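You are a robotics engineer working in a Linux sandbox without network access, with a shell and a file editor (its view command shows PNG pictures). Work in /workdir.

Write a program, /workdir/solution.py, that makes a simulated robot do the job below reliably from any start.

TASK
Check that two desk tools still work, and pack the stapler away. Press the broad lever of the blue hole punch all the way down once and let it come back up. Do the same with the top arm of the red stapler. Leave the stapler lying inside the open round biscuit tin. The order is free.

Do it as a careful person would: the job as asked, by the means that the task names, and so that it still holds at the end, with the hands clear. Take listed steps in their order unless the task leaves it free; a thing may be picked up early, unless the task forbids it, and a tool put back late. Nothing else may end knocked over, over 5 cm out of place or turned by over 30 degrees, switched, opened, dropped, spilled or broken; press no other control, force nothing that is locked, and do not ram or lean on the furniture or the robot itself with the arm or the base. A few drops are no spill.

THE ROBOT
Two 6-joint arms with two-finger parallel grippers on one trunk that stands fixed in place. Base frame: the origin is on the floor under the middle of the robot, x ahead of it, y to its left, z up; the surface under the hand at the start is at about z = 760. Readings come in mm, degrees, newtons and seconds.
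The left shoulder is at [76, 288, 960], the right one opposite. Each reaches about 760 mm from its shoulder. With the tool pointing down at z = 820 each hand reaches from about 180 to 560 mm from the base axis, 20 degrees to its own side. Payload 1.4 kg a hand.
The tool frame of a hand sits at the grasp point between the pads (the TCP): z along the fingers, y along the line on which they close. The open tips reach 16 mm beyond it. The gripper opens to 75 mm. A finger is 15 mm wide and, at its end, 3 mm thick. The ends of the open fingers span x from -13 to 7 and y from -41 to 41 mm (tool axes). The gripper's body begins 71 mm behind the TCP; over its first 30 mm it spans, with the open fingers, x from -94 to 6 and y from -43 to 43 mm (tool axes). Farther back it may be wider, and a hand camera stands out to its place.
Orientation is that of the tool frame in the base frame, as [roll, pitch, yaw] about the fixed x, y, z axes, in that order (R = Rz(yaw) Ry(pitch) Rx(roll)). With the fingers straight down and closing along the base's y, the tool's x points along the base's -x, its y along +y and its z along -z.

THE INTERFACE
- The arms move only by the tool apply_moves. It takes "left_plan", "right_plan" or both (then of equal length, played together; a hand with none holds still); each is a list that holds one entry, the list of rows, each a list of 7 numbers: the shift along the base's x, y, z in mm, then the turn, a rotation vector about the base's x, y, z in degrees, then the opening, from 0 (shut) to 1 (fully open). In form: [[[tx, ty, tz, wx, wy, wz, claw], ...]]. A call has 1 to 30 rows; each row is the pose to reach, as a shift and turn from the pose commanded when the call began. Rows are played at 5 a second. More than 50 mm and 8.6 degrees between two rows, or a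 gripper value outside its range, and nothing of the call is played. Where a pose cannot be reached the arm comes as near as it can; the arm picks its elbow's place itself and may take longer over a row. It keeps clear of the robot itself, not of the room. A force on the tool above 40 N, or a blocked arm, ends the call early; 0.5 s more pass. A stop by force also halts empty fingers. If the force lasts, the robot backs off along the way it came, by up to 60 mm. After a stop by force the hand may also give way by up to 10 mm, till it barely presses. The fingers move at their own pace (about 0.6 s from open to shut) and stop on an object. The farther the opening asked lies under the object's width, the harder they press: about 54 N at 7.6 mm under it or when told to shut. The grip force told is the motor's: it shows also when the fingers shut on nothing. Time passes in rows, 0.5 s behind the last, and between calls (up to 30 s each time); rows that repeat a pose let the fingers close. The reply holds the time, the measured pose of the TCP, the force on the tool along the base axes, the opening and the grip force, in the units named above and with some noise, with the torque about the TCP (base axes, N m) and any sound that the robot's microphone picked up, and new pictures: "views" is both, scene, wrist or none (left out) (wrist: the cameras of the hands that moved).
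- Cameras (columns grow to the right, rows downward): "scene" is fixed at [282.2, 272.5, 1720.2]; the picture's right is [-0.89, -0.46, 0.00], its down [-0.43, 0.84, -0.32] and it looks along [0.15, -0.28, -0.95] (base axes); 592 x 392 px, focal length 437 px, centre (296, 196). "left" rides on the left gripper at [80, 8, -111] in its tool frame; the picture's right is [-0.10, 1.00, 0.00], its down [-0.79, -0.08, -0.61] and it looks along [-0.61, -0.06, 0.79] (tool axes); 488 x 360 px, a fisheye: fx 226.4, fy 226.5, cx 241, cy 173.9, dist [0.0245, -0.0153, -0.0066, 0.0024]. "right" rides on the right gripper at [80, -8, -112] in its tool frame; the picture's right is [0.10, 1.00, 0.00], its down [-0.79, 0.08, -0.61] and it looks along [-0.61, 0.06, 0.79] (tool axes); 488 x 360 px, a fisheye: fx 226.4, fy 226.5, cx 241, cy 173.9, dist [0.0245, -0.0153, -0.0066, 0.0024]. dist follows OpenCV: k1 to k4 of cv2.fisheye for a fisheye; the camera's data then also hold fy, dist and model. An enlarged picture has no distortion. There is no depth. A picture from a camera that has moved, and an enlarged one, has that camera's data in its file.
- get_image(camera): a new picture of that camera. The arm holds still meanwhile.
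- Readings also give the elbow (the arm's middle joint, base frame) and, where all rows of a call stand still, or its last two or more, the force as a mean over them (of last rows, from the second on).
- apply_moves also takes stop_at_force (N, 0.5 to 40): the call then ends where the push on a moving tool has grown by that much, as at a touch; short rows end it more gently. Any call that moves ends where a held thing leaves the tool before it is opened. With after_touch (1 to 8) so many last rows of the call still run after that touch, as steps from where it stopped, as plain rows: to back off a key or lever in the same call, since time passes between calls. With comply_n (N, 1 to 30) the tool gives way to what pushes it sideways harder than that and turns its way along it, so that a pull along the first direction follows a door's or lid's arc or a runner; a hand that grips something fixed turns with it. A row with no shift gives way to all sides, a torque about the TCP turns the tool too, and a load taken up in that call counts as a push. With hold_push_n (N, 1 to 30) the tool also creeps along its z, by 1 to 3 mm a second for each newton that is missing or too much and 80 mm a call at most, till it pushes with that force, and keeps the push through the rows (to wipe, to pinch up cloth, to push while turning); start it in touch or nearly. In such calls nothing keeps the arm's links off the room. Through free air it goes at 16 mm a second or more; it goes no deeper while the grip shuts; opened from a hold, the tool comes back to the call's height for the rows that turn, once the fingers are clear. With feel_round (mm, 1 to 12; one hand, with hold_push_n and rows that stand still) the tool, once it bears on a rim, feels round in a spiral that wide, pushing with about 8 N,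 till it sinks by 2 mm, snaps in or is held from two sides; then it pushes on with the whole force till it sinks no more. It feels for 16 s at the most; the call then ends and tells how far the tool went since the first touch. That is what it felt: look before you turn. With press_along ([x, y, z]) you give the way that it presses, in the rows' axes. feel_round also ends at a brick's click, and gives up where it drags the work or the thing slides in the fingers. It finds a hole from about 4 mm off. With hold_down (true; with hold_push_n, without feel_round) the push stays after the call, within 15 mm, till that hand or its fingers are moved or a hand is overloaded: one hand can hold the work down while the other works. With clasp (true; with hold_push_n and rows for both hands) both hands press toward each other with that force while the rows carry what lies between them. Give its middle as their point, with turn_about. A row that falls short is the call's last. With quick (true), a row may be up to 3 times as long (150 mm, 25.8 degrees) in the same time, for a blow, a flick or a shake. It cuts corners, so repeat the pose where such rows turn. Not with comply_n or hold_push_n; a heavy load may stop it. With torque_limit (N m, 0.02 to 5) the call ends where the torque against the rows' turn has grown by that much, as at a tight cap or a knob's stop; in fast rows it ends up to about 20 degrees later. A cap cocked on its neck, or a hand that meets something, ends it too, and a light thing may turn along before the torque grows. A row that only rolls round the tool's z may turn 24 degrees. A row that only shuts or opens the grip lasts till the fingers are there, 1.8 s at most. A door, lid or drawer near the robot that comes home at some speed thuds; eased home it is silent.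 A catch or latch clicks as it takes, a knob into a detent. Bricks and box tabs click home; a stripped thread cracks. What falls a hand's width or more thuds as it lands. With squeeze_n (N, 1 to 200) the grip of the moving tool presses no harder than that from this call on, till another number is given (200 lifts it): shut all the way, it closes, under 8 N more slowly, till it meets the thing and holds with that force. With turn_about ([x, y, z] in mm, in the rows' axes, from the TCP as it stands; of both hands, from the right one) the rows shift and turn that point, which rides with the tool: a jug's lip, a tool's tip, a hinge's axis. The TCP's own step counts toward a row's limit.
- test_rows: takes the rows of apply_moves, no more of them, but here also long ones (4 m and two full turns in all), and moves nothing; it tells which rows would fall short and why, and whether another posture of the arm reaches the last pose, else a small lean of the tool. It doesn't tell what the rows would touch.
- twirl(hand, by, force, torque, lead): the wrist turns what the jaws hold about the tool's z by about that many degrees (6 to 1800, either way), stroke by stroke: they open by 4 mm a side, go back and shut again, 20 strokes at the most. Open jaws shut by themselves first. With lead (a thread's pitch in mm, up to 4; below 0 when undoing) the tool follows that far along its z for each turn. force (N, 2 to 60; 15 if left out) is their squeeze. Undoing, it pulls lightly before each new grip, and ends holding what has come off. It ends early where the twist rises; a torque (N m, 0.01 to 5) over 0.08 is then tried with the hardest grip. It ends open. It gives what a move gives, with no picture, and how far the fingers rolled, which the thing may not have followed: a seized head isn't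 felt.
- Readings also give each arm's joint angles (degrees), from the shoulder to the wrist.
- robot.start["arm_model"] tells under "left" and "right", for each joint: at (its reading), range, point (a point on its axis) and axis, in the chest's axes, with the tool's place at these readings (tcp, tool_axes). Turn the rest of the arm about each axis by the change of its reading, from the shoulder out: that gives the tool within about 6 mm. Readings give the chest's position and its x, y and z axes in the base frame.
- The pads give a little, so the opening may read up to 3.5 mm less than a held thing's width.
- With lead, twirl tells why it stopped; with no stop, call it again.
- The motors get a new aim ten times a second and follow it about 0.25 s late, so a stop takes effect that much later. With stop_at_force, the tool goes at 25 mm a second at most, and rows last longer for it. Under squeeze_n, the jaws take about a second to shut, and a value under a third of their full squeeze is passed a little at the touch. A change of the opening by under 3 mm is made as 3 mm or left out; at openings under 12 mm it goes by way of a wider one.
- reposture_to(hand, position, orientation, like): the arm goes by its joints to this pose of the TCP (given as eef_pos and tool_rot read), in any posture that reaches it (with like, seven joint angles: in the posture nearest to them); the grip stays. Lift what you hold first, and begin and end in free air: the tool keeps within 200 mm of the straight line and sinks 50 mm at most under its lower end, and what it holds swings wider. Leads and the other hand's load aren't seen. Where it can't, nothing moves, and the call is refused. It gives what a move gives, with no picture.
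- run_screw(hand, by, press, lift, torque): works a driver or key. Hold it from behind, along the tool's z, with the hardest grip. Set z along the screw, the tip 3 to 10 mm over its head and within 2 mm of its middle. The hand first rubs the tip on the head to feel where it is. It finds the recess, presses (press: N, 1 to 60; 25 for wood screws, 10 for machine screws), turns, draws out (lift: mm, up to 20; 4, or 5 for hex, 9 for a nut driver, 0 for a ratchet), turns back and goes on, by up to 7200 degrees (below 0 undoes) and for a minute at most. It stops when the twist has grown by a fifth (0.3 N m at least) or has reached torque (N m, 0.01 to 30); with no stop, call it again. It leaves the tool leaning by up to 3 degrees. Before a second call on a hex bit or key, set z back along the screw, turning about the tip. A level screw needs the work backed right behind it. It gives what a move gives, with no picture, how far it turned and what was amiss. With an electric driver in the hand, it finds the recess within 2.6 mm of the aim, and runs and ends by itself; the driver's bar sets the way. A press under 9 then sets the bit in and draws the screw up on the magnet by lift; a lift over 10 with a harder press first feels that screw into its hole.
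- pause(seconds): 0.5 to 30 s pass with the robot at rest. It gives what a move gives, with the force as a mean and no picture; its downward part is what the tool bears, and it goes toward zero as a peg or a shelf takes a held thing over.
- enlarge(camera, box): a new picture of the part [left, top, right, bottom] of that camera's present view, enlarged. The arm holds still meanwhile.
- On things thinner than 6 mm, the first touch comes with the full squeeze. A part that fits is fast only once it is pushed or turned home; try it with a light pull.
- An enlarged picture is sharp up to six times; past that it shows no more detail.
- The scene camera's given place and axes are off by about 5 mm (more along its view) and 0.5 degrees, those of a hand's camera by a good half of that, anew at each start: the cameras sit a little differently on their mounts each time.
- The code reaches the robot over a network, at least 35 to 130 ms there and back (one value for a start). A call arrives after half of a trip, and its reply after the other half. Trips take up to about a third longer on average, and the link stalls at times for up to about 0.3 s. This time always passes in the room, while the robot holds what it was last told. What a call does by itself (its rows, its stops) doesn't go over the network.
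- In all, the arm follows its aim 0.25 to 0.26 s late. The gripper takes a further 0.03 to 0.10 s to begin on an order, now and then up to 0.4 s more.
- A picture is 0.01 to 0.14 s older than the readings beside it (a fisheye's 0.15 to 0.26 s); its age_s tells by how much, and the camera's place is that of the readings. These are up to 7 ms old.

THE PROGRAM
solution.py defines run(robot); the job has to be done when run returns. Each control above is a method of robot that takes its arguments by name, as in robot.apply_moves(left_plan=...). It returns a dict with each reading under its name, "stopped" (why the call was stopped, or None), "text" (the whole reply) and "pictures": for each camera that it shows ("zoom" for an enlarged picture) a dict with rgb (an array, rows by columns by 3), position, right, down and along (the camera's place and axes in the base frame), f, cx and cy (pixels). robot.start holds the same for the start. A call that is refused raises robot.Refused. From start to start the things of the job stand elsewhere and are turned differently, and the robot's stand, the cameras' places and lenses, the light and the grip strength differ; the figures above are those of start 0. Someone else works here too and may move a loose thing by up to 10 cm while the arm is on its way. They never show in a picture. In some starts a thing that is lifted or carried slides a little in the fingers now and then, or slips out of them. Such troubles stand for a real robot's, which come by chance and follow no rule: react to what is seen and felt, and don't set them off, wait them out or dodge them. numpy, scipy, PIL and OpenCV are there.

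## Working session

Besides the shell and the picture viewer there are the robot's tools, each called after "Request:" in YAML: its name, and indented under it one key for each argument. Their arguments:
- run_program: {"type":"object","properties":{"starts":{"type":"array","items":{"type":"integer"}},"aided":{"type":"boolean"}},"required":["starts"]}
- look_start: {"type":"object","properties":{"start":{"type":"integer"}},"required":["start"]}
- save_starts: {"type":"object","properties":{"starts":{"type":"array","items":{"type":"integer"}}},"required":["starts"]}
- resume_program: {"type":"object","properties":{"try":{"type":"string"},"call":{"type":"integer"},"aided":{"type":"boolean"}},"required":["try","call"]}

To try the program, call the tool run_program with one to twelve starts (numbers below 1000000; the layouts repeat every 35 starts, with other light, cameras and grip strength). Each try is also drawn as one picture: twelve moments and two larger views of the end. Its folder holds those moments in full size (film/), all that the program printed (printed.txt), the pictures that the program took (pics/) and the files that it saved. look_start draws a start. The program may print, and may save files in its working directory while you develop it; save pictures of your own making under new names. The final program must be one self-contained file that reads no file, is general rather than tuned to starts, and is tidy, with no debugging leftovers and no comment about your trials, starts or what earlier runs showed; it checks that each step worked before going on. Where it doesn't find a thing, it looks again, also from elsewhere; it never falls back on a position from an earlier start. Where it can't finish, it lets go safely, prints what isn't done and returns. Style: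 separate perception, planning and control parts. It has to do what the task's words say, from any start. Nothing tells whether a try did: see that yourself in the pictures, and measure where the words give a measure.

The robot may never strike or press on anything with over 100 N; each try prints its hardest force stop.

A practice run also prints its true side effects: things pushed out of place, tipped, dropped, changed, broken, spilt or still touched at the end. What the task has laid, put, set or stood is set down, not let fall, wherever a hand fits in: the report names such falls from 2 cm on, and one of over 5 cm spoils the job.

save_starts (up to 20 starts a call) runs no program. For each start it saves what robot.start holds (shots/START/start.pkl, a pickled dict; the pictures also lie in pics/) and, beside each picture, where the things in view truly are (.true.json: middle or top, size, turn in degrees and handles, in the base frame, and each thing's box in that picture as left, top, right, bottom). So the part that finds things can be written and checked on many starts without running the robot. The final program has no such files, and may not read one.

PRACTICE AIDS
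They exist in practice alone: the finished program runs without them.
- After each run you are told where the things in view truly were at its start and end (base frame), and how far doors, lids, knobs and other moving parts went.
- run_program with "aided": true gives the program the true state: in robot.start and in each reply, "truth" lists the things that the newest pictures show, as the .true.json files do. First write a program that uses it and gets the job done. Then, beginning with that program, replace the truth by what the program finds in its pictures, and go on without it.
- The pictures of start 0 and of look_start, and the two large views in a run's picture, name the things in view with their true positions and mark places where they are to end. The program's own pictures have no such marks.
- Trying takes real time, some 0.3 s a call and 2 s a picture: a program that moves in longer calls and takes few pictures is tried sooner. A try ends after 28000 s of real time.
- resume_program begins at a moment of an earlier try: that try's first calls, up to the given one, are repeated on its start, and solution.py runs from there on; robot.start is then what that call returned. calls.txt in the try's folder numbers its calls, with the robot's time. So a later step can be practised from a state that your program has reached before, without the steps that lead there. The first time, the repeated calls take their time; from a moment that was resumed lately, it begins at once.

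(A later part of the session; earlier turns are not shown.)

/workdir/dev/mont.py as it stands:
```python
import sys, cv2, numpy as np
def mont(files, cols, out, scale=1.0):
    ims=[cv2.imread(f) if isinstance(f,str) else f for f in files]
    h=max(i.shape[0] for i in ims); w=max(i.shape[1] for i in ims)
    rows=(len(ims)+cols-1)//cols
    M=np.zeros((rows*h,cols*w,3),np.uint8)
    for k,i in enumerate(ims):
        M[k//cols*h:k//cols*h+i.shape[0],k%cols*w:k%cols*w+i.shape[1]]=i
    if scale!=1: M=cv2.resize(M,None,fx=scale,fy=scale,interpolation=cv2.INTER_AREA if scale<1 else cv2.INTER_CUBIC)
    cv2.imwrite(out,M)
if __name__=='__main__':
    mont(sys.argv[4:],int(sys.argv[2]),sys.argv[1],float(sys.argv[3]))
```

```bash
cd /workdir; cat > dev/base.py <<'E'
import numpy as np, pickle, time
from scipy.spatial.transform import Rotation as Rot
LOG=[]
def rot(rpy): return Rot.from_euler('xyz',rpy,degrees=True).as_matrix()
def toolR(heading,tilt=0.0,side=0.0):
    # heading: direction of the tool's -x in plan; tilt: fingers lean toward heading
    return Rot.from_euler('ZYX',[heading,-tilt,side],degrees=True).as_matrix()@np.diag([-1.,1,-1])
class Rob:
    def __init__(s,robot):
        s.r=robot; s.last=robot.start; s.claw={'left':1,'right':1}
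        s.cmd={h:s.pose(h) for h in s.claw}
        LOG.append(('start',robot.start))
    def pose(s,h): return np.array(s.last[h+'_eef_pos']),rot(s.last[h+'_tool_rot'])
    def call(s,name,tag='',**k):
        o=getattr(s.r,name)(**k)
        s.last={**s.last,**o}; LOG.append((tag or name,s.last))
        return o
    def move(s,h,p,R=None,claw=None,step=40,tag='',quiet=False,**k):
        p0,R0=s.cmd[h]; p=np.array(p,float)
        if R is None: R=R0
        if claw is not None: s.claw[h]=claw
        d=p-p0; w=Rot.from_matrix(R@R0.T).as_rotvec(degrees=True)
        n=int(max(1,np.ceil(np.linalg.norm(d)/step),np.ceil(np.linalg.norm(w)/8)))
        rows=[[*(d*i/n),*(w*i/n),s.claw[h]] for i in range(1,n+1)]
        o=s.call('apply_moves',tag,**{h+'_plan':[[[float(x) for x in r] for r in rows]]},**k)
        s.cmd[h]=(p,R)
        pm,Rm=s.pose(h)
        if not quiet: print(tag,h,'t',o['t'],'cmd',p.round(1),'err',(pm-p).round(1),Rot.from_matrix(Rm@R.T).as_rotvec(degrees=True).round(1),'F',o[h+'_force'],'op',o[h+'_opening'],o['stopped'])
        return o
    def save(s): pickle.dump(LOG,open('log.pkl','wb'))
def proj(c,P):
    d=np.atleast_2d(P)-c['position']; z=d@c['along']
    return np.c_[c['cx']+c['f']*(d@c['right'])/z,c['cy']+c['f']*(d@c['down'])/z]
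def things(o):
    t=o['truth']
    if isinstance(t,dict): t=t.get('things',t)
    return {x['name']:x for x in t}
E
cat > dev/e1.py <<'E'
def run(robot):
    r=Rob(robot)
    print(type(robot.start['truth']),str(robot.start['truth'])[:300])
    T=things(robot.start)
    sc=robot.start['pictures']['scene']
    try:
        for n,half in(('stapler',45),('hole punch',45),('biscuit tin',70)):
            u,v=proj(sc,T[n]['centre'])[0]
            o=r.call('enlarge',n,camera='scene',box=[int(u-half),int(v-half),int(u+half),int(v+half)])
            print(o['text']); print({k:(v if k!='rgb' else v.shape) for k,v in o['pictures']['zoom'].items()})
        u,v=proj(sc,r.pose('right')[0]+[0,0,50])[0]
        o=r.call('enlarge','grip',camera='scene',box=[int(u-60),max(0,int(v-60)),int(u+80),int(v+60)])
        S=np.array(T['stapler']['centre'])
        o=r.move('right',[S[0]-20,S[1]-10,890],toolR(27,10),views='both'); print(o['text'])
        o=r.call('enlarge','w',camera='right',box=[141,20,341,220])
        print({k:(v if k!='rgb' else v.shape) for k,v in o['pictures']['zoom'].items()})
        r.move('right',[S[0],S[1],850],toolR(27,10),views='both')
        o=r.call('enlarge','w',camera='right',box=[111,0,371,260])
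        r.move('right',[S[0],S[1],900],toolR(27,10))
        r.move('right',[S[0]+20,S[1]-40,880],toolR(117,30),views='both')
        o=r.call('enlarge','w',camera='right',box=[111,0,371,260])
        r.move('right',[400,-300,900],toolR(0,0),views='both')
        o=r.call('get_image',camera='right'); print(o['text'],list(o))
        o=robot.test_rows(right_plan=[[[100,300,-50,0,0,0,1],[100,500,-50,0,0,0,1]]]); print(o)
    finally:
        r.save()
E
cat dev/base.py dev/e1.py > solution.py
```

```text
(no output)
```

Request:
run_program:
  starts: [0]
  aided: true

```text
start 0: the program ran to its end; ended at 11 s after 14 calls; force stops 0; side effects: none; picture: runs/002_start0/film.png
truly, at the start (base frame, mm): hole punch lever middle [530.0, 0.0, 818.0], turned to -0.0 degrees (shut 0.0, open 16.0); stapler arm middle [505.0, -152.0, 801.0], turned to -0.0 degrees (shut 0.0, open 9.0); stapler middle [506.0, -151.0, 776.0], turned -153.0 degrees; biscuit tin middle [499.0, 232.0, 802.0], turned 10.0 degrees; hole punch middle [540.0, 0.0, 779.0], turned -90.0 degrees; grey board middle [745.0, -155.0, 761.0], turned -4.0 degrees; ruler middle [730.0, -560.0, 761.0], turned -88.0 degrees
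truly, at the end (base frame, mm): hole punch lever middle [530.0, 0.0, 818.0], turned to -0.0 degrees (shut 0.0, open 16.0); stapler arm middle [505.0, -152.0, 801.0], turned to -0.0 degrees (shut 0.0, open 9.0); stapler middle [506.0, -151.0, 776.0], turned -153.0 degrees; biscuit tin middle [499.0, 232.0, 802.0], turned 10.0 degrees; hole punch middle [540.0, 0.0, 779.0], turned -90.0 degrees; grey board middle [745.0, -155.0, 761.0], turned -4.0 degrees; ruler middle [730.0, -560.0, 761.0], turned -88.0 degrees
truly, parts that move: hole punch lever turns from 0 (shut) to 16 (open) degrees: -0 at the start, -0 to -0 on the way, -0 at the end; stapler arm turns from 0 (shut) to 9 (open) degrees: -0 at the start, -0 to -0 on the way, -0 at the end
.0, 67.4, 60.9, 88.8, -8.0]
right_elbow: [244.0, -239.0, 1159.0]
right joints allow a turn about the tool's z of: [130.0, -110.0]
chest position: [-0.0, 0.0, 960.1]
chest axes: [[1.0, 0.0, 0.0], [0.0, 1.0, 0.0], [0.0, 0.0, 1.0]]
{'position': array([ 398.1, -212. ,  988.2]), 'right': array([-0.5317,  0.8466, -0.0227]), 'down': array([0.5542, 0.368 , 0.7467]), 'along': array([ 0.6404,  0.3844, -0.6649]), 'f': 431.7, 'cx': 243.8, 'cy': 384.1, 'age_s': 0.218, 'rgb': (488, 488, 3)}
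 right t 2.9 cmd [ 506. -151.  850.] err [-2.3 -1.5  3. ] [-0.1  0.  -0.2] F [-10.2, -4.1, -1.3] op 75.1 None
 right t 3.9 cmd [ 506. -151.  900.] err [ 2.  -1.7  4.7] [ 0.1 -0.6 -0.3] F [-0.2, -0.1, 0.2] op 75.1 None
 right t 6.9 cmd [ 526. -191.  880.] err [14.1  5.4  3.6] [-0.8 -4.2 -6.5] F [-10.8, 0.4, -2.2] op 75.1 None
 right t 10.5 cmd [ 400. -300.  900.] err [-1.   5.2 -3.8] [-2.3  1.5 -5.8] F [1.5, 0.1, -0.6] op 75.1 None
taken ['stopped', 'text', 'taken', 'truth', 'pictures']
{'stopped': None, 'text': 'right hand would fall short: row 1, 2 (row 1: joint 4 at its end (1 is at the shoulder); short by 85.0 mm and 0.0 degrees; no clear posture reaches the last pose from here)', 'right hand would fall short': 'row 1, 2 (row 1: joint 4 at its end (1 is at the shoulder); short by 85.0 mm and 0.0 degrees; no clear posture reaches the last pose from here)', 'truth': [{'name': 'hole punch lever', 'centre': [530.0, 0.0, 818.0], 'handles': [[503.0, 0.0, 832.0]], 'moves': 'turns', 'axis': [0.0, -1.0, 0.0], 'pivot': [569.0, 0.0, 794.0], 'now': -0.0, 'shut_open': [0.0, 16.0]}, {'name': 'stapler arm', 'centre': [505.0, -152.0, 801.0], 'handles': [[542.0, -133.0, 816.0]], 'moves': 'turns', 'axis': [-0.45, 0.89, 0.0], 'pivot': [453.0, -178.0, 784.0], 'now': -0.0, 'shut_open': [0.0, 9.0]}, {'name': 'stapler', 'centre': [506.0, -151.0, 776.0], 'size': [150.0, 38.0, 32.0], 'yaw': -153.0, 'tilt': 0, 'foot_top_z': [760.0, 792.0]}, {'name': 'biscuit tin', 'centre': [499.0, 232.0, 802.0], 'size': [196.0, 196.0, 85.0], 'yaw': 10.0, 'tilt': 0, 'foot_top_z': [760.0, 845.0]}, {'name': 'hole punch', 'centre': [540.0, 0.0, 779.0], 'size': [115.0, 105.0, 38.0], 'yaw': -90.0, 'tilt': 0, 'foot_top_z': [760.0, 798.0]}, {'name': 'grey board', 'centre': [745.0, -155.0, 761.0], 'size': [105.0, 148.0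, 2.0], 'yaw': -4.0, 'tilt': 0, 'foot_top_z': [760.0, 762.0]}, {'name': 'ruler', 'centre': [730.0, -560.0, 761.0], 'size': [312.0, 34.0, 3.0], 'yaw': -88.0, 'tilt': 0, 'foot_top_z': [760.0, 763.0]}], 'pictures': {}}
```

```bash
cd /workdir; ls runs/002_start0 runs/002_start0/pics; cat runs/002_start0/calls.txt | cut -c1-150; head -c 3000 runs/002_start0/printed.txt; python3 dev/mont.py dev/m1.png 4 0.85 runs/002_start0/pics/*.png
```

```text
runs/002_start0:
calls.txt
film
film.png
log.pkl
pics
printed.txt
solution.py

runs/002_start0/pics:
000_left.json
000_left.png
000_right.json
000_right.png
000_scene.json
000_scene.png
001_zoom.json
001_zoom.png
002_zoom.json
002_zoom.png
003_zoom.json
003_zoom.png
004_zoom.json
004_zoom.png
005_right.json
005_right.png
005_scene.json
005_scene.png
006_zoom.json
006_zoom.png
007_right.json
007_right.png
007_scene.json
007_scene.png
008_zoom.json
008_zoom.png
010_right.json
010_right.png
010_scene.json
010_scene.png
011_zoom.json
011_zoom.png
012_right.json
012_right.png
012_scene.json
012_scene.png
013_right.json
013_right.png
1 0.1 s enlarge
2 0.1 s enlarge
3 0.2 s enlarge
4 0.2 s enlarge
5 1.8 s apply_moves
6 1.9 s enlarge
7 2.9 s apply_moves
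8 3.0 s enlarge
9 3.9 s apply_moves
10 6.9 s apply_moves
11 7.0 s enlarge
12 10.5 s apply_moves
13 10.6 s get_image
14 10.7 s test_rows
<class 'list'> [{'name': 'hole punch lever', 'centre': [530.0, 0.0, 818.0], 'handles': [[503.0, 0.0, 832.0]], 'moves': 'turns', 'axis': [0.0, -1.0, 0.0], 'pivot': [569.0, 0.0, 794.0], 'now': -0.0, 'shut_open': [0.0, 16.0]}, {'name': 'stapler arm', 'centre': [505.0, -152.0, 801.0], 'handles': [[542.0, -133.0, 816.0
4.36 times; it has an f, cx and cy of its own
{'position': array([ 282.2,  272.5, 1720.2]), 'right': array([-0.8887, -0.4585,  0.    ]), 'down': array([-0.4344,  0.842 , -0.3198]), 'along': array([ 0.1466, -0.2842, -0.9475]), 'f': 1903.7, 'cx': 304.7, 'cy': 474.8, 'age_s': 0.05, 'rgb': (392, 592, 3)}
4.36 times; it has an f, cx and cy of its own
{'position': array([ 282.2,  272.5, 1720.2]), 'right': array([-0.8887, -0.4585,  0.    ]), 'down': array([-0.4344,  0.842 , -0.3198]), 'along': array([ 0.1466, -0.2842, -0.9475]), 'f': 1903.7, 'cx': 496.4, 'cy': 274.4, 'age_s': 0.021, 'rgb': (392, 592, 3)}
2.80 times; it has an f, cx and cy of its own
{'position': array([ 282.2,  272.5, 1720.2]), 'right': array([-0.8887, -0.4585,  0.    ]), 'down': array([-0.4344,  0.842 , -0.3198]), 'along': array([ 0.1466, -0.2842, -0.9475]), 'f': 1223.8, 'cx': 531.2, 'cy': -25.2, 'age_s': 0.047, 'rgb': (392, 592, 3)}
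 right t 1.8 cmd [ 486. -161.  890.] err [-2.  -0.3  3. ] [ 0.  -0.7 -0.5] F [-2.9, -0.3, 0.1] op 75.1 None
t: 1.8
left_eef_pos: [232.3, 143.1, 1034.4]
left_tool_rot: [-179.6, -0.1, 179.9]
left_force: [0.3, -0.4, 0.5]
left_wrist_torque: [0.02, -0.01, -0.02]
left_opening: 75.1
left_grip_force: 0.1
left_joint angles: [35.8, -0.1, 0.0, 92.3, 87.7, 89.6, 35.7]
left_elbow: [76.0, 289.1, 1223.9]
right_eef_pos: [484.0, -161.3, 893.0]
right_tool_rot: [-179.7, 10.6, -153.4]
right_force: [-2.9, -0.3, 0.1]
right_wrist_torque: [-0.03, -0.07, -0.03]
right_opening: 75.1
right_grip_force: 0.0
right_joint angles: [18.5, 41.2, 0.0, 67.4, 60.9, 88.8, -8.0]
right_elbow: [244.0, -239.0, 1159.0]
right joints allow a turn about the tool's z of: [130.0, -110.0]
chest position: [-0.0, 0.0, 960.1]
chest axes: [[1.0, 0.0, 0.0], [0.0, 1.0, 0.0], [0.0, 0.0, 1.0]]
{'position': array([ 398.1, -212. ,  988.2]), 'right': array([-0.5317,  0.8466, -0.0227]), 'down': array([0.5542, 0.368 , 0.7467]), 'along': array([ 0.6404,  0.3844, -0.6649]), 'f': 431.7, 'cx': 243.8, 'cy': 384.1, 'age_s': 0.218, 'rgb': (488, 488, 3)}
 right t 2.9 cmd [ 506. -151.  850.] err [-2.3 -1.5  3. ] [-0.1  0.  -0.2] F [-10.2, -4.1, -1.3] op 75.1 None
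 right t 3.9 cmd [ 506. -151.  900.] err [ 2.  -1.7  4.7] [ 0.1 -0.6 -0.3] F [-0.2, -0.1, 0.2] op 75.1 None
 right t 6.9 cmd [ 526. -191.  880.] err [14.1  5.4  3.6] [-0.8 -4.2 -6.5] F [-10.8, 0.4, -2.2] op 75.1 None
 right t 10.5 cmd [ 400. -300.  900.] err [-1.   5.2 -3.8] [-2.3  1.5 -5.8] F [1.5, 0.1, -0.6] op 75.1 None
taken ['stopped', 'text', 'taken', 'truth', 'pictures']
{'stopped': None, 'text': 'right hand would fall short: row 1, 2 (row 1: joint 4 at its end (1 is at the shoulder); short by 85.0 mm and 0.0 degrees; no clear posture reaches the last 
```

View /workdir/dev/m1.png

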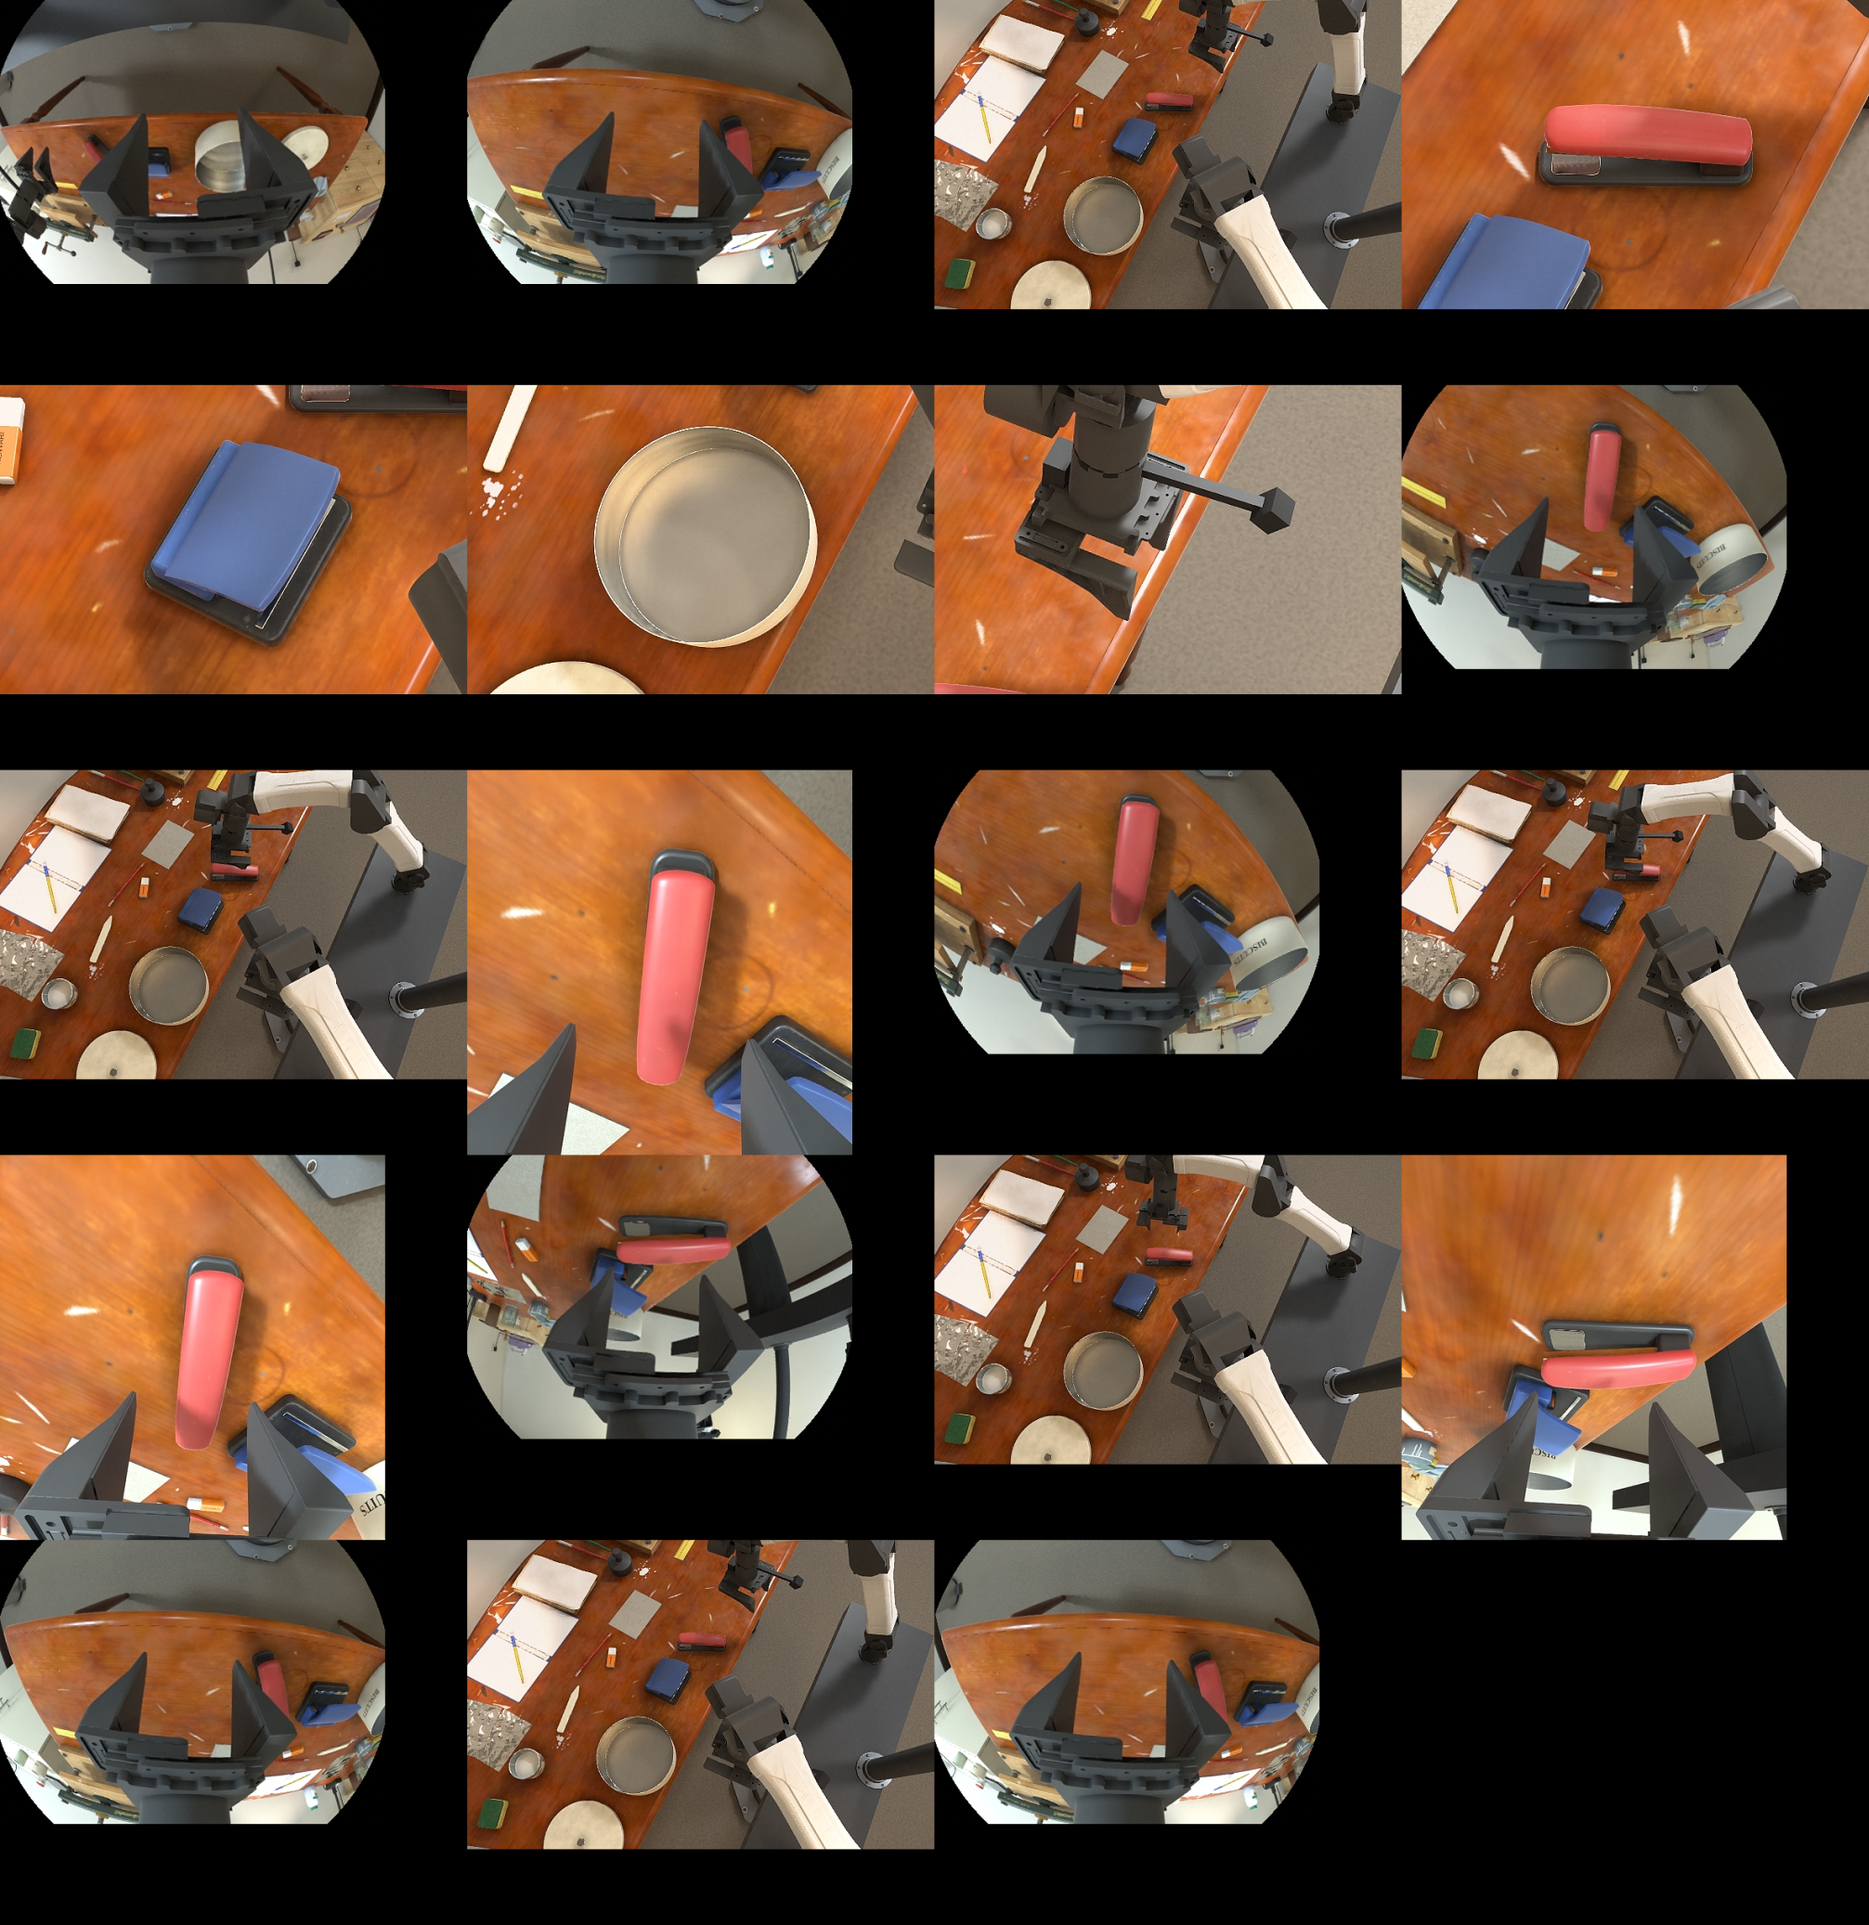

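```bash
cd /workdir; cat > dev/kin.py <<'E'
import numpy as np, pickle
from scipy.spatial.transform import Rotation as Rot
s=pickle.load(open('shots/0/start.pkl','rb'))
np.set_printoptions(precision=3,suppress=True)
def fk(m,q):
    R=np.eye(3);t=np.zeros(3);pts=[];ax=[]
    for i in range(7):
        a=np.array(m['axis'][i]);p=np.array(m['point'][i])
        pts.append(R@p+t);ax.append(R@a)
        Ri=Rot.from_rotvec(a*np.radians(q[i]-m['at'][i])).as_matrix()
        t=t+R@(p-Ri@p);R=R@Ri
    return R@m['tcp']+t,R@np.array(m['tool_axes']).T,np.array(pts),np.array(ax)
for st in (0,8):
  s=pickle.load(open(f'shots/{st}/start.pkl','rb'))
  for h in ('left','right'):
    m=s['arm_model'][h]
    p,R,pts,ax=fk(m,[0,0,0,90,90,90,0])
    print(h,p,R.ravel());print(np.c_[pts,ax])
L=pickle.load(open('runs/002_start0/log.pkl','rb'))
m=L[0][1]['arm_model']['right']
for tag,o in L[5:]:
    p,R,_,_=fk(m,o['right_joint angles'])
    print(tag,o['right_joint angles'],p+[0,0,960]-o['right_eef_pos'],[ (k,v) for k,v in o.items() if 'short' in k or 'note' in k])
print(L[10][1]['text'][-700:])
E
python3 dev/kin.py
cat > dev/e2.py <<'E'
def run(robot):
    r=Rob(robot)
    T=things(robot.start)
    try:
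        for name,head,tilt,adv in(('stapler arm',27,15,10),('hole punch lever',25,20,0)):
            H=np.array(T[name]['handles'][0])
            d=H-T[name]['pivot']; d[2]=0; d/=np.linalg.norm(d); H=H+d*adv
            R=toolR(head,tilt)
            P=H-R[:,2]*16
            r.move('right',P+[0,0,50],R,claw=0,views='wrist')
            r.move('right',P+[0,0,12],R,views='wrist')
            for dz in range(8,-60,-3):
                o=r.move('right',P+[0,0,dz],quiet=True)
                print(dz,(r.pose('right')[0]-P).round(1),o['right_force'],o['right_wrist_torque'],o['right_tool_rot'],things(o)[name]['now'],o['stopped'],o.get('sound'))
                if o['stopped']: print(o['text']);break
            r.call('get_image',camera='right')
            o=r.call('pause',seconds=1)
            print((r.pose('right')[0]-P).round(1),o['right_force'],things(o)[name]['now'])
            r.move('right',P+[0,0,60],R,views='wrist')
    finally:
        r.save()
E
cat dev/base.py dev/e2.py > solution.py
```

```text
left [280.996 300.002  83.671] [-1.  0. -0.  0.  1.  0.  0.  0. -1.]
[[ 60.    300.    -40.9     0.      0.     -1.   ]
 [ 79.983 299.994   0.      0.      1.      0.   ]
 [ 79.983 299.994   0.      0.      0.      0.   ]
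 [ 80.001 299.944 264.001   0.      1.     -0.   ]
 [325.003 299.977 323.95    0.      1.     -0.   ]
 [364.496 300.009 249.946   1.     -0.     -0.   ]
 [324.973 300.026 214.649   0.     -0.      1.   ]]
right [ 280.949 -300.013   83.756] [-1.  0. -0.  0.  1.  0.  0.  0. -1.]
[[  60.    -300.     -40.9      0.       0.       1.   ]
 [  80.    -299.93     0.       0.       1.       0.   ]
 [  80.    -299.93     0.       0.       0.       0.   ]
 [  80.041 -300.002  263.992    0.       1.      -0.   ]
 [ 325.014 -299.957  324.04     0.       1.      -0.   ]
 [ 364.473 -300.017  250.049   -1.       0.       0.   ]
 [ 325.013 -300.014  214.737   -0.       0.      -1.   ]]
left [281.029 300.03   83.697] [-1. -0. -0. -0.  1.  0.  0.  0. -1.]
[[ 60.    300.    -40.9     0.      0.     -1.   ]
 [ 80.    300.008   0.     -0.      1.      0.   ]
 [ 80.    300.008   0.      0.      0.      0.   ]
 [ 80.    299.927 264.018  -0.      1.     -0.   ]
 [325.006 299.964 324.039  -0.      1.     -0.   ]
 [364.455 299.98  249.996   1.      0.     -0.   ]
 [324.937 300.039 214.736   0.     -0.      1.   ]]
right [ 280.982 -299.979   83.7  ] [-1. -0.  0. -0.  1. -0. -0. -0. -1.]
[[  60.    -300.     -40.9      0.       0.       1.   ]
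 [  79.961 -299.945    0.      -0.       1.       0.   ]
 [  79.961 -299.945    0.       0.       0.       0.   ]
 [  80.038 -299.953  264.001   -0.       1.       0.   ]
 [ 324.993 -299.989  324.002   -0.       1.      -0.   ]
 [ 364.483 -299.996  249.983   -1.      -0.      -0.   ]
 [ 325.012 -300.017  214.698    0.      -0.      -1.   ]]
apply_moves [18.5, 41.2, 0.0, 67.4, 60.9, 88.8, -8.0] [-0.051  0.32   0.075] []
w [18.5, 41.2, 0.0, 67.4, 60.9, 88.8, -8.0] [-0.051  0.32   0.075] []
apply_moves [18.7, 49.2, 0.0, 62.6, 58.4, 88.8, -8.0] [ 0.02  -0.146 -0.053] []
w [18.7, 49.2, 0.0, 62.6, 58.4, 88.8, -8.0] [ 0.02  -0.146 -0.053] []
apply_moves [18.5, 48.8, 0.0, 51.5, 69.2, 88.7, -8.1] [-0.237 -0.089  0.127] []
apply_moves [8.8, 57.2, 0.0, 41.5, 84.0, 62.3, -103.3] [ 0.035 -0.284  0.308] []
w [8.8, 57.2, 0.0, 41.5, 84.0, 62.3, -103.3] [ 0.035 -0.284  0.308] []
apply_moves [1.1, 28.0, 0.0, 89.0, 64.6, 92.3, 6.9] [ 0.03  -0.101  0.111] []
get_image [1.1, 28.0, 0.0, 89.0, 64.6, 92.3, 6.9] [ 0.03  -0.101  0.111] []
.0
left_joint angles: [35.8, -0.1, 0.0, 92.3, 87.7, 89.6, 35.7]
left_elbow: [76.0, 289.1, 1223.9]
right_eef_pos: [540.1, -185.6, 883.6]
right_tool_rot: [-176.1, 27.5, -67.6]
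right_force: [-10.8, 0.4, -2.2]
right_wrist_torque: [-0.01, -0.5, -0.02]
right_opening: 75.1
right_grip_force: 0.0
right_joint angles: [8.8, 57.2, 0.0, 41.5, 84.0, 62.3, -103.3]
right_elbow: [299.1, -263.0, 1103.0]
right hand out of reach, approached as far as the arm can: row 12 (row 12: joint 4 at its end (1 is at the shoulder); short by 4.0 mm and 7.0 degrees)
right joints allow a turn about the tool's z of: [0.0, -10.0]
chest position: [-0.0, 0.0, 960.1]
chest axes: [[1.0, 0.0, 0.0], [0.0, 1.0, 0.0], [0.0, 0.0, 1.0]]
```

Request:
run_program:
  starts: [0]
  aided: true

```text
start 0: the program ran to its end; ended at 46 s after 56 calls; force stops 0; side effects: none; picture: runs/003_start0/film.png
truly, at the start (base frame, mm): hole punch lever middle [530.0, 0.0, 818.0], turned to -0.0 degrees (shut 0.0, open 16.0); stapler arm middle [505.0, -152.0, 801.0], turned to -0.0 degrees (shut 0.0, open 9.0); stapler middle [506.0, -151.0, 776.0], turned -153.0 degrees; biscuit tin middle [499.0, 232.0, 802.0], turned 10.0 degrees; hole punch middle [540.0, 0.0, 779.0], turned -90.0 degrees; grey board middle [745.0, -155.0, 761.0], turned -4.0 degrees; ruler middle [730.0, -560.0, 761.0], turned -88.0 degrees
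truly, at the end (base frame, mm): hole punch lever middle [530.0, 0.0, 818.0], turned to -0.0 degrees (shut 0.0, open 16.0); stapler arm middle [505.0, -152.0, 801.0], turned to -0.0 degrees (shut 0.0, open 9.0); stapler middle [506.0, -151.0, 776.0], turned -153.0 degrees; biscuit tin middle [499.0, 232.0, 802.0], turned 10.0 degrees; hole punch middle [540.0, 0.0, 779.0], turned -90.0 degrees; eraser middle [730.0, 10.0, 766.0], turned -65.0 degrees; grey board middle [745.0, -155.0, 761.0], turned -4.0 degrees; pencil middle [785.0, 25.0, 764.0], turned -96.0 degrees; bone folder middle [754.0, 202.0, 763.0], turned -78.0 degrees
truly, parts that move: hole punch lever turns from 0 (shut) to 16 (open) degrees: -0 at the start, -0 to 13.8 on the way, -0 at the end; stapler arm turns from 0 (shut) to 9 (open) degrees: -0 at the start, -0 to 8.3 on the way, -0 at the end
 897. ] err [-1.9 -4.6 -9. ] [-0.4  1.   0.2] F [-1.6, -1.5, -0.9] op 0.0 None
 right t 25.1 cmd [498.   -2.3 859. ] err [ 1.3 -1.7 -1. ] [ 0.1 -0.1  0.1] F [9.1, 5.7, 1.9] op 0.0 None
8 [ 0.7 -1.4  9.6] [9.7, 6.4, 3.9] [-0.09, 0.07, 0.04] [179.9, 20.1, -154.9] 0.1 None None
5 [-0.  -1.4  8.4] [3.3, 2.0, 3.8] [0.0, 0.12, 0.05] [179.9, 20.0, -154.9] 0.8 None None
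2 [ 0.2 -1.5  8.5] [5.6, 4.3, 4.7] [-0.04, 0.16, 0.02] [179.9, 20.0, -154.9] 0.6 None None
-1 [ 0.1 -1.4  8.3] [6.8, 3.8, 4.5] [-0.03, 0.07, 0.04] [179.9, 20.1, -154.9] 0.7 None None
-4 [-0.5 -1.1  6.9] [5.3, 3.5, 5.6] [-0.08, 0.07, 0.05] [179.9, 19.9, -154.8] 1.7 None None
-7 [-0.9 -1.3  5.4] [-0.9, 0.0, 4.8] [-0.07, 0.1, 0.01] [179.9, 20.0, -154.8] 2.4 None None
-10 [-0.9 -1.   5.5] [4.9, 2.9, 7.2] [-0.08, 0.15, 0.01] [179.9, 20.1, -154.8] 2.3 None None
-13 [-1.4 -1.   4.7] [4.8, 3.6, 7.3] [-0.03, 0.14, 0.05] [179.9, 20.3, -154.8] 3.1 None None
-16 [-2.  -1.1  3.7] [5.2, 3.3, 7.9] [-0.08, 0.11, 0.02] [179.9, 20.5, -154.8] 3.9 None None
-19 [-2.5 -1.4  1.5] [4.5, 2.7, 8.9] [-0.13, 0.16, 0.02] [179.9, 20.3, -154.8] 5.2 None None
-22 [-2.8 -1.3  0.4] [0.6, 0.1, 8.6] [-0.14, 0.12, 0.0] [179.9, 20.2, -154.8] 6.0 None None
-25 [-2.5 -1.6  0.2] [2.5, 1.2, 9.2] [-0.09, 0.12, 0.03] [179.9, 20.2, -154.8] 6.0 None None
-28 [-3.4 -1.4 -1.7] [-2.6, -1.6, 9.7] [-0.07, 0.15, -0.01] [179.9, 20.3, -154.8] 7.1 None None
-31 [-3.5 -1.7 -2.1] [1.5, 1.9, 10.7] [-0.14, 0.22, 0.0] [179.9, 20.3, -154.8] 7.5 None None
-34 [-3.4 -2.3 -3. ] [2.8, 2.5, 10.2] [-0.19, 0.24, -0.03] [179.9, 20.2, -154.8] 8.3 None None
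-37 [-3.6 -2.1 -3.4] [0.4, 2.2, 12.0] [-0.18, 0.18, 0.02] [179.9, 20.2, -154.8] 8.4 None None
-40 [-3.7 -2.3 -5.1] [1.9, 2.2, 13.1] [-0.2, 0.24, -0.04] [179.8, 20.1, -154.8] 9.6 None None
-43 [-4.1 -1.9 -5.3] [-0.7, -1.3, 12.6] [-0.12, 0.21, -0.02] [179.8, 20.1, -154.8] 9.6 None None
-46 [-4.1 -2.3 -6.2] [-0.5, 1.0, 12.5] [-0.18, 0.22, -0.01] [179.8, 20.1, -154.8] 10.1 None None
-49 [-4.9 -2.1 -8.7] [1.4, 2.8, 15.0] [-0.22, 0.26, 0.02] [179.8, 20.1, -154.8] 11.9 None None
-52 [ -5.4  -1.9 -10.5] [-0.2, -0.5, 14.0] [-0.2, 0.26, 0.0] [179.8, 20.0, -154.7] 12.8 None None
-55 [ -5.1  -2.3 -10.7] [-2.3, -0.4, 14.5] [-0.16, 0.23, 0.0] [179.8, 20.0, -154.8] 12.8 None None
-58 [ -5.6  -1.9 -11.7] [-0.6, 0.7, 16.1] [-0.27, 0.31, 0.02] [179.8, 20.0, -154.7] 13.6 None None
[ -5.7  -1.9 -11.9] [-1.6, -0.7, 15.9] 13.8
 right t 45.6 cmd [498.   -2.3 907. ] err [-0.8 -1.6 -0.5] [-0.4 -0.3 -0.1] F [-11.1, -8.6, -4.8] op 0.0 None
```

```bash
cd /workdir; cat runs/003_start0/printed.txt | grep -v '^left\|^chest' | cut -c1-250
```

```text
 right t 1.8 cmd [ 547.2 -130.4  881.5] err [ 2.  -0.5  3.9] [ 0.2 -0.8 -0.7] F [-12.9, -3.5, -2.0] op 0.0 None
 right t 2.5 cmd [ 547.2 -130.4  843.5] err [ 0.2 -0.2 -2. ] [-0.4  0.5 -0.4] F [6.5, 2.2, 0.6] op 0.0 None
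8 [ 0.5 -0.8  8.2] [6.1, 3.2, 1.9] [-0.01, -0.05, -0.02] [-179.9, 14.4, -153.4] -0.0 None None
5 [ 0.4 -0.5  8.1] [8.3, 2.6, 3.7] [0.04, 0.06, -0.04] [-179.9, 14.5, -153.4] -0.0 None None
2 [ 0.2 -0.3  7.7] [6.1, 2.0, 5.4] [-0.01, 0.1, -0.03] [-179.9, 14.7, -153.3] -0.0 None None
-1 [-0.  -1.   7.5] [7.7, 3.3, 4.2] [-0.07, 0.15, -0.05] [-179.8, 15.0, -153.4] 0.1 None None
-4 [ 0.6 -0.5  5.3] [6.4, 1.9, 6.0] [-0.04, 0.1, -0.06] [-179.8, 15.1, -153.3] 1.3 None None
-7 [ 0.8 -0.8  5.1] [7.3, 2.2, 5.5] [-0.08, 0.08, -0.01] [-179.8, 15.1, -153.4] 1.3 None None
-10 [ 0.8 -1.5  5.5] [10.1, 2.9, 5.3] [-0.03, 0.19, -0.06] [-179.8, 15.3, -153.4] 1.1 None None
-13 [ 0.6 -0.6  4.7] [6.7, 3.1, 7.3] [-0.07, 0.17, 0.0] [-179.8, 15.5, -153.3] 1.4 None None
-16 [ 1.2 -0.9  3.1] [4.7, 1.7, 6.8] [-0.09, 0.15, -0.03] [-179.8, 15.6, -153.3] 2.2 None None
-19 [ 1.1 -0.7  2.2] [3.1, 1.3, 6.9] [-0.04, 0.18, -0.02] [-179.8, 15.7, -153.3] 2.5 None None
-22 [ 1.3 -0.1  1. ] [4.0, 1.5, 8.8] [-0.09, 0.11, -0.06] [-179.7, 15.8, -153.2] 3.2 None None
-25 [1.1 0.6 0.5] [4.3, 0.3, 10.0] [-0.06, 0.25, 0.0] [-179.7, 15.8, -153.2] 3.3 None None
-28 [1.4 0.5 0. ] [2.6, 1.3, 9.1] [-0.1, 0.19, 0.0] [-179.7, 15.8, -153.2] 3.7 None None
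-31 [ 1.7  0.2 -1.3] [5.8, 1.1, 10.3] [-0.09, 0.18, -0.01] [-179.7, 16.1, -153.2] 4.3 None None
-34 [ 2.1  0.4 -3.1] [2.7, 1.1, 11.0] [-0.04, 0.14, 0.02] [-179.7, 16.2, -153.2] 5.1 None None
-37 [ 2.   0.9 -3.5] [0.6, 0.0, 12.5] [-0.12, 0.24, 0.03] [-179.7, 16.2, -153.2] 5.2 None None
-40 [ 2.2  0.1 -4.2] [1.8, -0.3, 11.6] [-0.15, 0.21, 0.01] [-179.7, 16.2, -153.2] 5.6 None None
-43 [ 2.3  0.9 -5.2] [1.1, 0.3, 13.1] [-0.12, 0.27, -0.03] [-179.7, 16.3, -153.2] 6.0 None None
-46 [ 2.5  0.1 -5.9] [0.2, 1.0, 13.3] [-0.12, 0.25, -0.06] [-179.7, 16.3, -153.2] 6.3 None None
-49 [ 3.2  0.1 -8.2] [2.8, 1.0, 13.6] [-0.13, 0.23, 0.01] [-179.7, 16.5, -153.3] 7.7 None None
-52 [ 3.3 -0.  -8.5] [-0.5, -0.1, 13.9] [-0.1, 0.23, -0.03] [-179.7, 16.5, -153.3] 7.7 None None
-55 [ 3.4  0.4 -9.3] [0.8, 0.4, 15.9] [-0.08, 0.26, -0.01] [-179.6, 16.7, -153.2] 8.1 None None
-58 [ 3.2  0.6 -9.8] [-0.1, 0.2, 15.0] [-0.08, 0.25, -0.01] [-179.6, 16.7, -153.2] 8.3 None None
[ 3.2  0.6 -9.8] [0.2, -1.2, 15.0] 8.3
 right t 23.0 cmd [ 547.2 -130.4  891.5] err [-2.4 -2.6  3.3] [-0.1 -0.5 -0.3] F [-14.8, -4.7, -1.3] op 0.0 None
 right t 24.3 cmd [498.   -2.3 897. ] err [-1.9 -4.6 -9. ] [-0.4  1.   0.2] F [-1.6, -1.5, -0.9] op 0.0 None
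 right t 25.1 cmd [498.   -2.3 859. ] err [ 1.3 -1.7 -1. ] [ 0.1 -0.1  0.1] F [9.1, 5.7, 1.9] op 0.0 None
8 [ 0.7 -1.4  9.6] [9.7, 6.4, 3.9] [-0.09, 0.07, 0.04] [179.9, 20.1, -154.9] 0.1 None None
5 [-0.  -1.4  8.4] [3.3, 2.0, 3.8] [0.0, 0.12, 0.05] [179.9, 20.0, -154.9] 0.8 None None
2 [ 0.2 -1.5  8.5] [5.6, 4.3, 4.7] [-0.04, 0.16, 0.02] [179.9, 20.0, -154.9] 0.6 None None
-1 [ 0.1 -1.4  8.3] [6.8, 3.8, 4.5] [-0.03, 0.07, 0.04] [179.9, 20.1, -154.9] 0.7 None None
-4 [-0.5 -1.1  6.9] [5.3, 3.5, 5.6] [-0.08, 0.07, 0.05] [179.9, 19.9, -154.8] 1.7 None None
-7 [-0.9 -1.3  5.4] [-0.9, 0.0, 4.8] [-0.07, 0.1, 0.01] [179.9, 20.0, -154.8] 2.4 None None
-10 [-0.9 -1.   5.5] [4.9, 2.9, 7.2] [-0.08, 0.15, 0.01] [179.9, 20.1, -154.8] 2.3 None None
-13 [-1.4 -1.   4.7] [4.8, 3.6, 7.3] [-0.03, 0.14, 0.05] [179.9, 20.3, -154.8] 3.1 None None
-16 [-2.  -1.1  3.7] [5.2, 3.3, 7.9] [-0.08, 0.11, 0.02] [179.9, 20.5, -154.8] 3.9 None None
-19 [-2.5 -1.4  1.5] [4.5, 2.7, 8.9] [-0.13, 0.16, 0.02] [179.9, 20.3, -154.8] 5.2 None None
-22 [-2.8 -1.3  0.4] [0.6, 0.1, 8.6] [-0.14, 0.12, 0.0] [179.9, 20.2, -154.8] 6.0 None None
-25 [-2.5 -1.6  0.2] [2.5, 1.2, 9.2] [-0.09, 0.12, 0.03] [179.9, 20.2, -154.8] 6.0 None None
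-28 [-3.4 -1.4 -1.7] [-2.6, -1.6, 9.7] [-0.07, 0.15, -0.01] [179.9, 20.3, -154.8] 7.1 None None
-31 [-3.5 -1.7 -2.1] [1.5, 1.9, 10.7] [-0.14, 0.22, 0.0] [179.9, 20.3, -154.8] 7.5 None None
-34 [-3.4 -2.3 -3. ] [2.8, 2.5, 10.2] [-0.19, 0.24, -0.03] [179.9, 20.2, -154.8] 8.3 None None
-37 [-3.6 -2.1 -3.4] [0.4, 2.2, 12.0] [-0.18, 0.18, 0.02] [179.9, 20.2, -154.8] 8.4 None None
-40 [-3.7 -2.3 -5.1] [1.9, 2.2, 13.1] [-0.2, 0.24, -0.04] [179.8, 20.1, -154.8] 9.6 None None
-43 [-4.1 -1.9 -5.3] [-0.7, -1.3, 12.6] [-0.12, 0.21, -0.02] [179.8, 20.1, -154.8] 9.6 None None
-46 [-4.1 -2.3 -6.2] [-0.5, 1.0, 12.5] [-0.18, 0.22, -0.01] [179.8, 20.1, -154.8] 10.1 None None
-49 [-4.9 -2.1 -8.7] [1.4, 2.8, 15.0] [-0.22, 0.26, 0.02] [179.8, 20.1, -154.8] 11.9 None None
-52 [ -5.4  -1.9 -10.5] [-0.2, -0.5, 14.0] [-0.2, 0.26, 0.0] [179.8, 20.0, -154.7] 12.8 None None
-55 [ -5.1  -2.3 -10.7] [-2.3, -0.4, 14.5] [-0.16, 0.23, 0.0] [179.8, 20.0, -154.8] 12.8 None None
-58 [ -5.6  -1.9 -11.7] [-0.6, 0.7, 16.1] [-0.27, 0.31, 0.02] [179.8, 20.0, -154.7] 13.6 None None
[ -5.7  -1.9 -11.9] [-1.6, -0.7, 15.9] 13.8
 right t 45.6 cmd [498.   -2.3 907. ] err [-0.8 -1.6 -0.5] [-0.4 -0.3 -0.1] F [-11.1, -8.6, -4.8] op 0.0 None
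```

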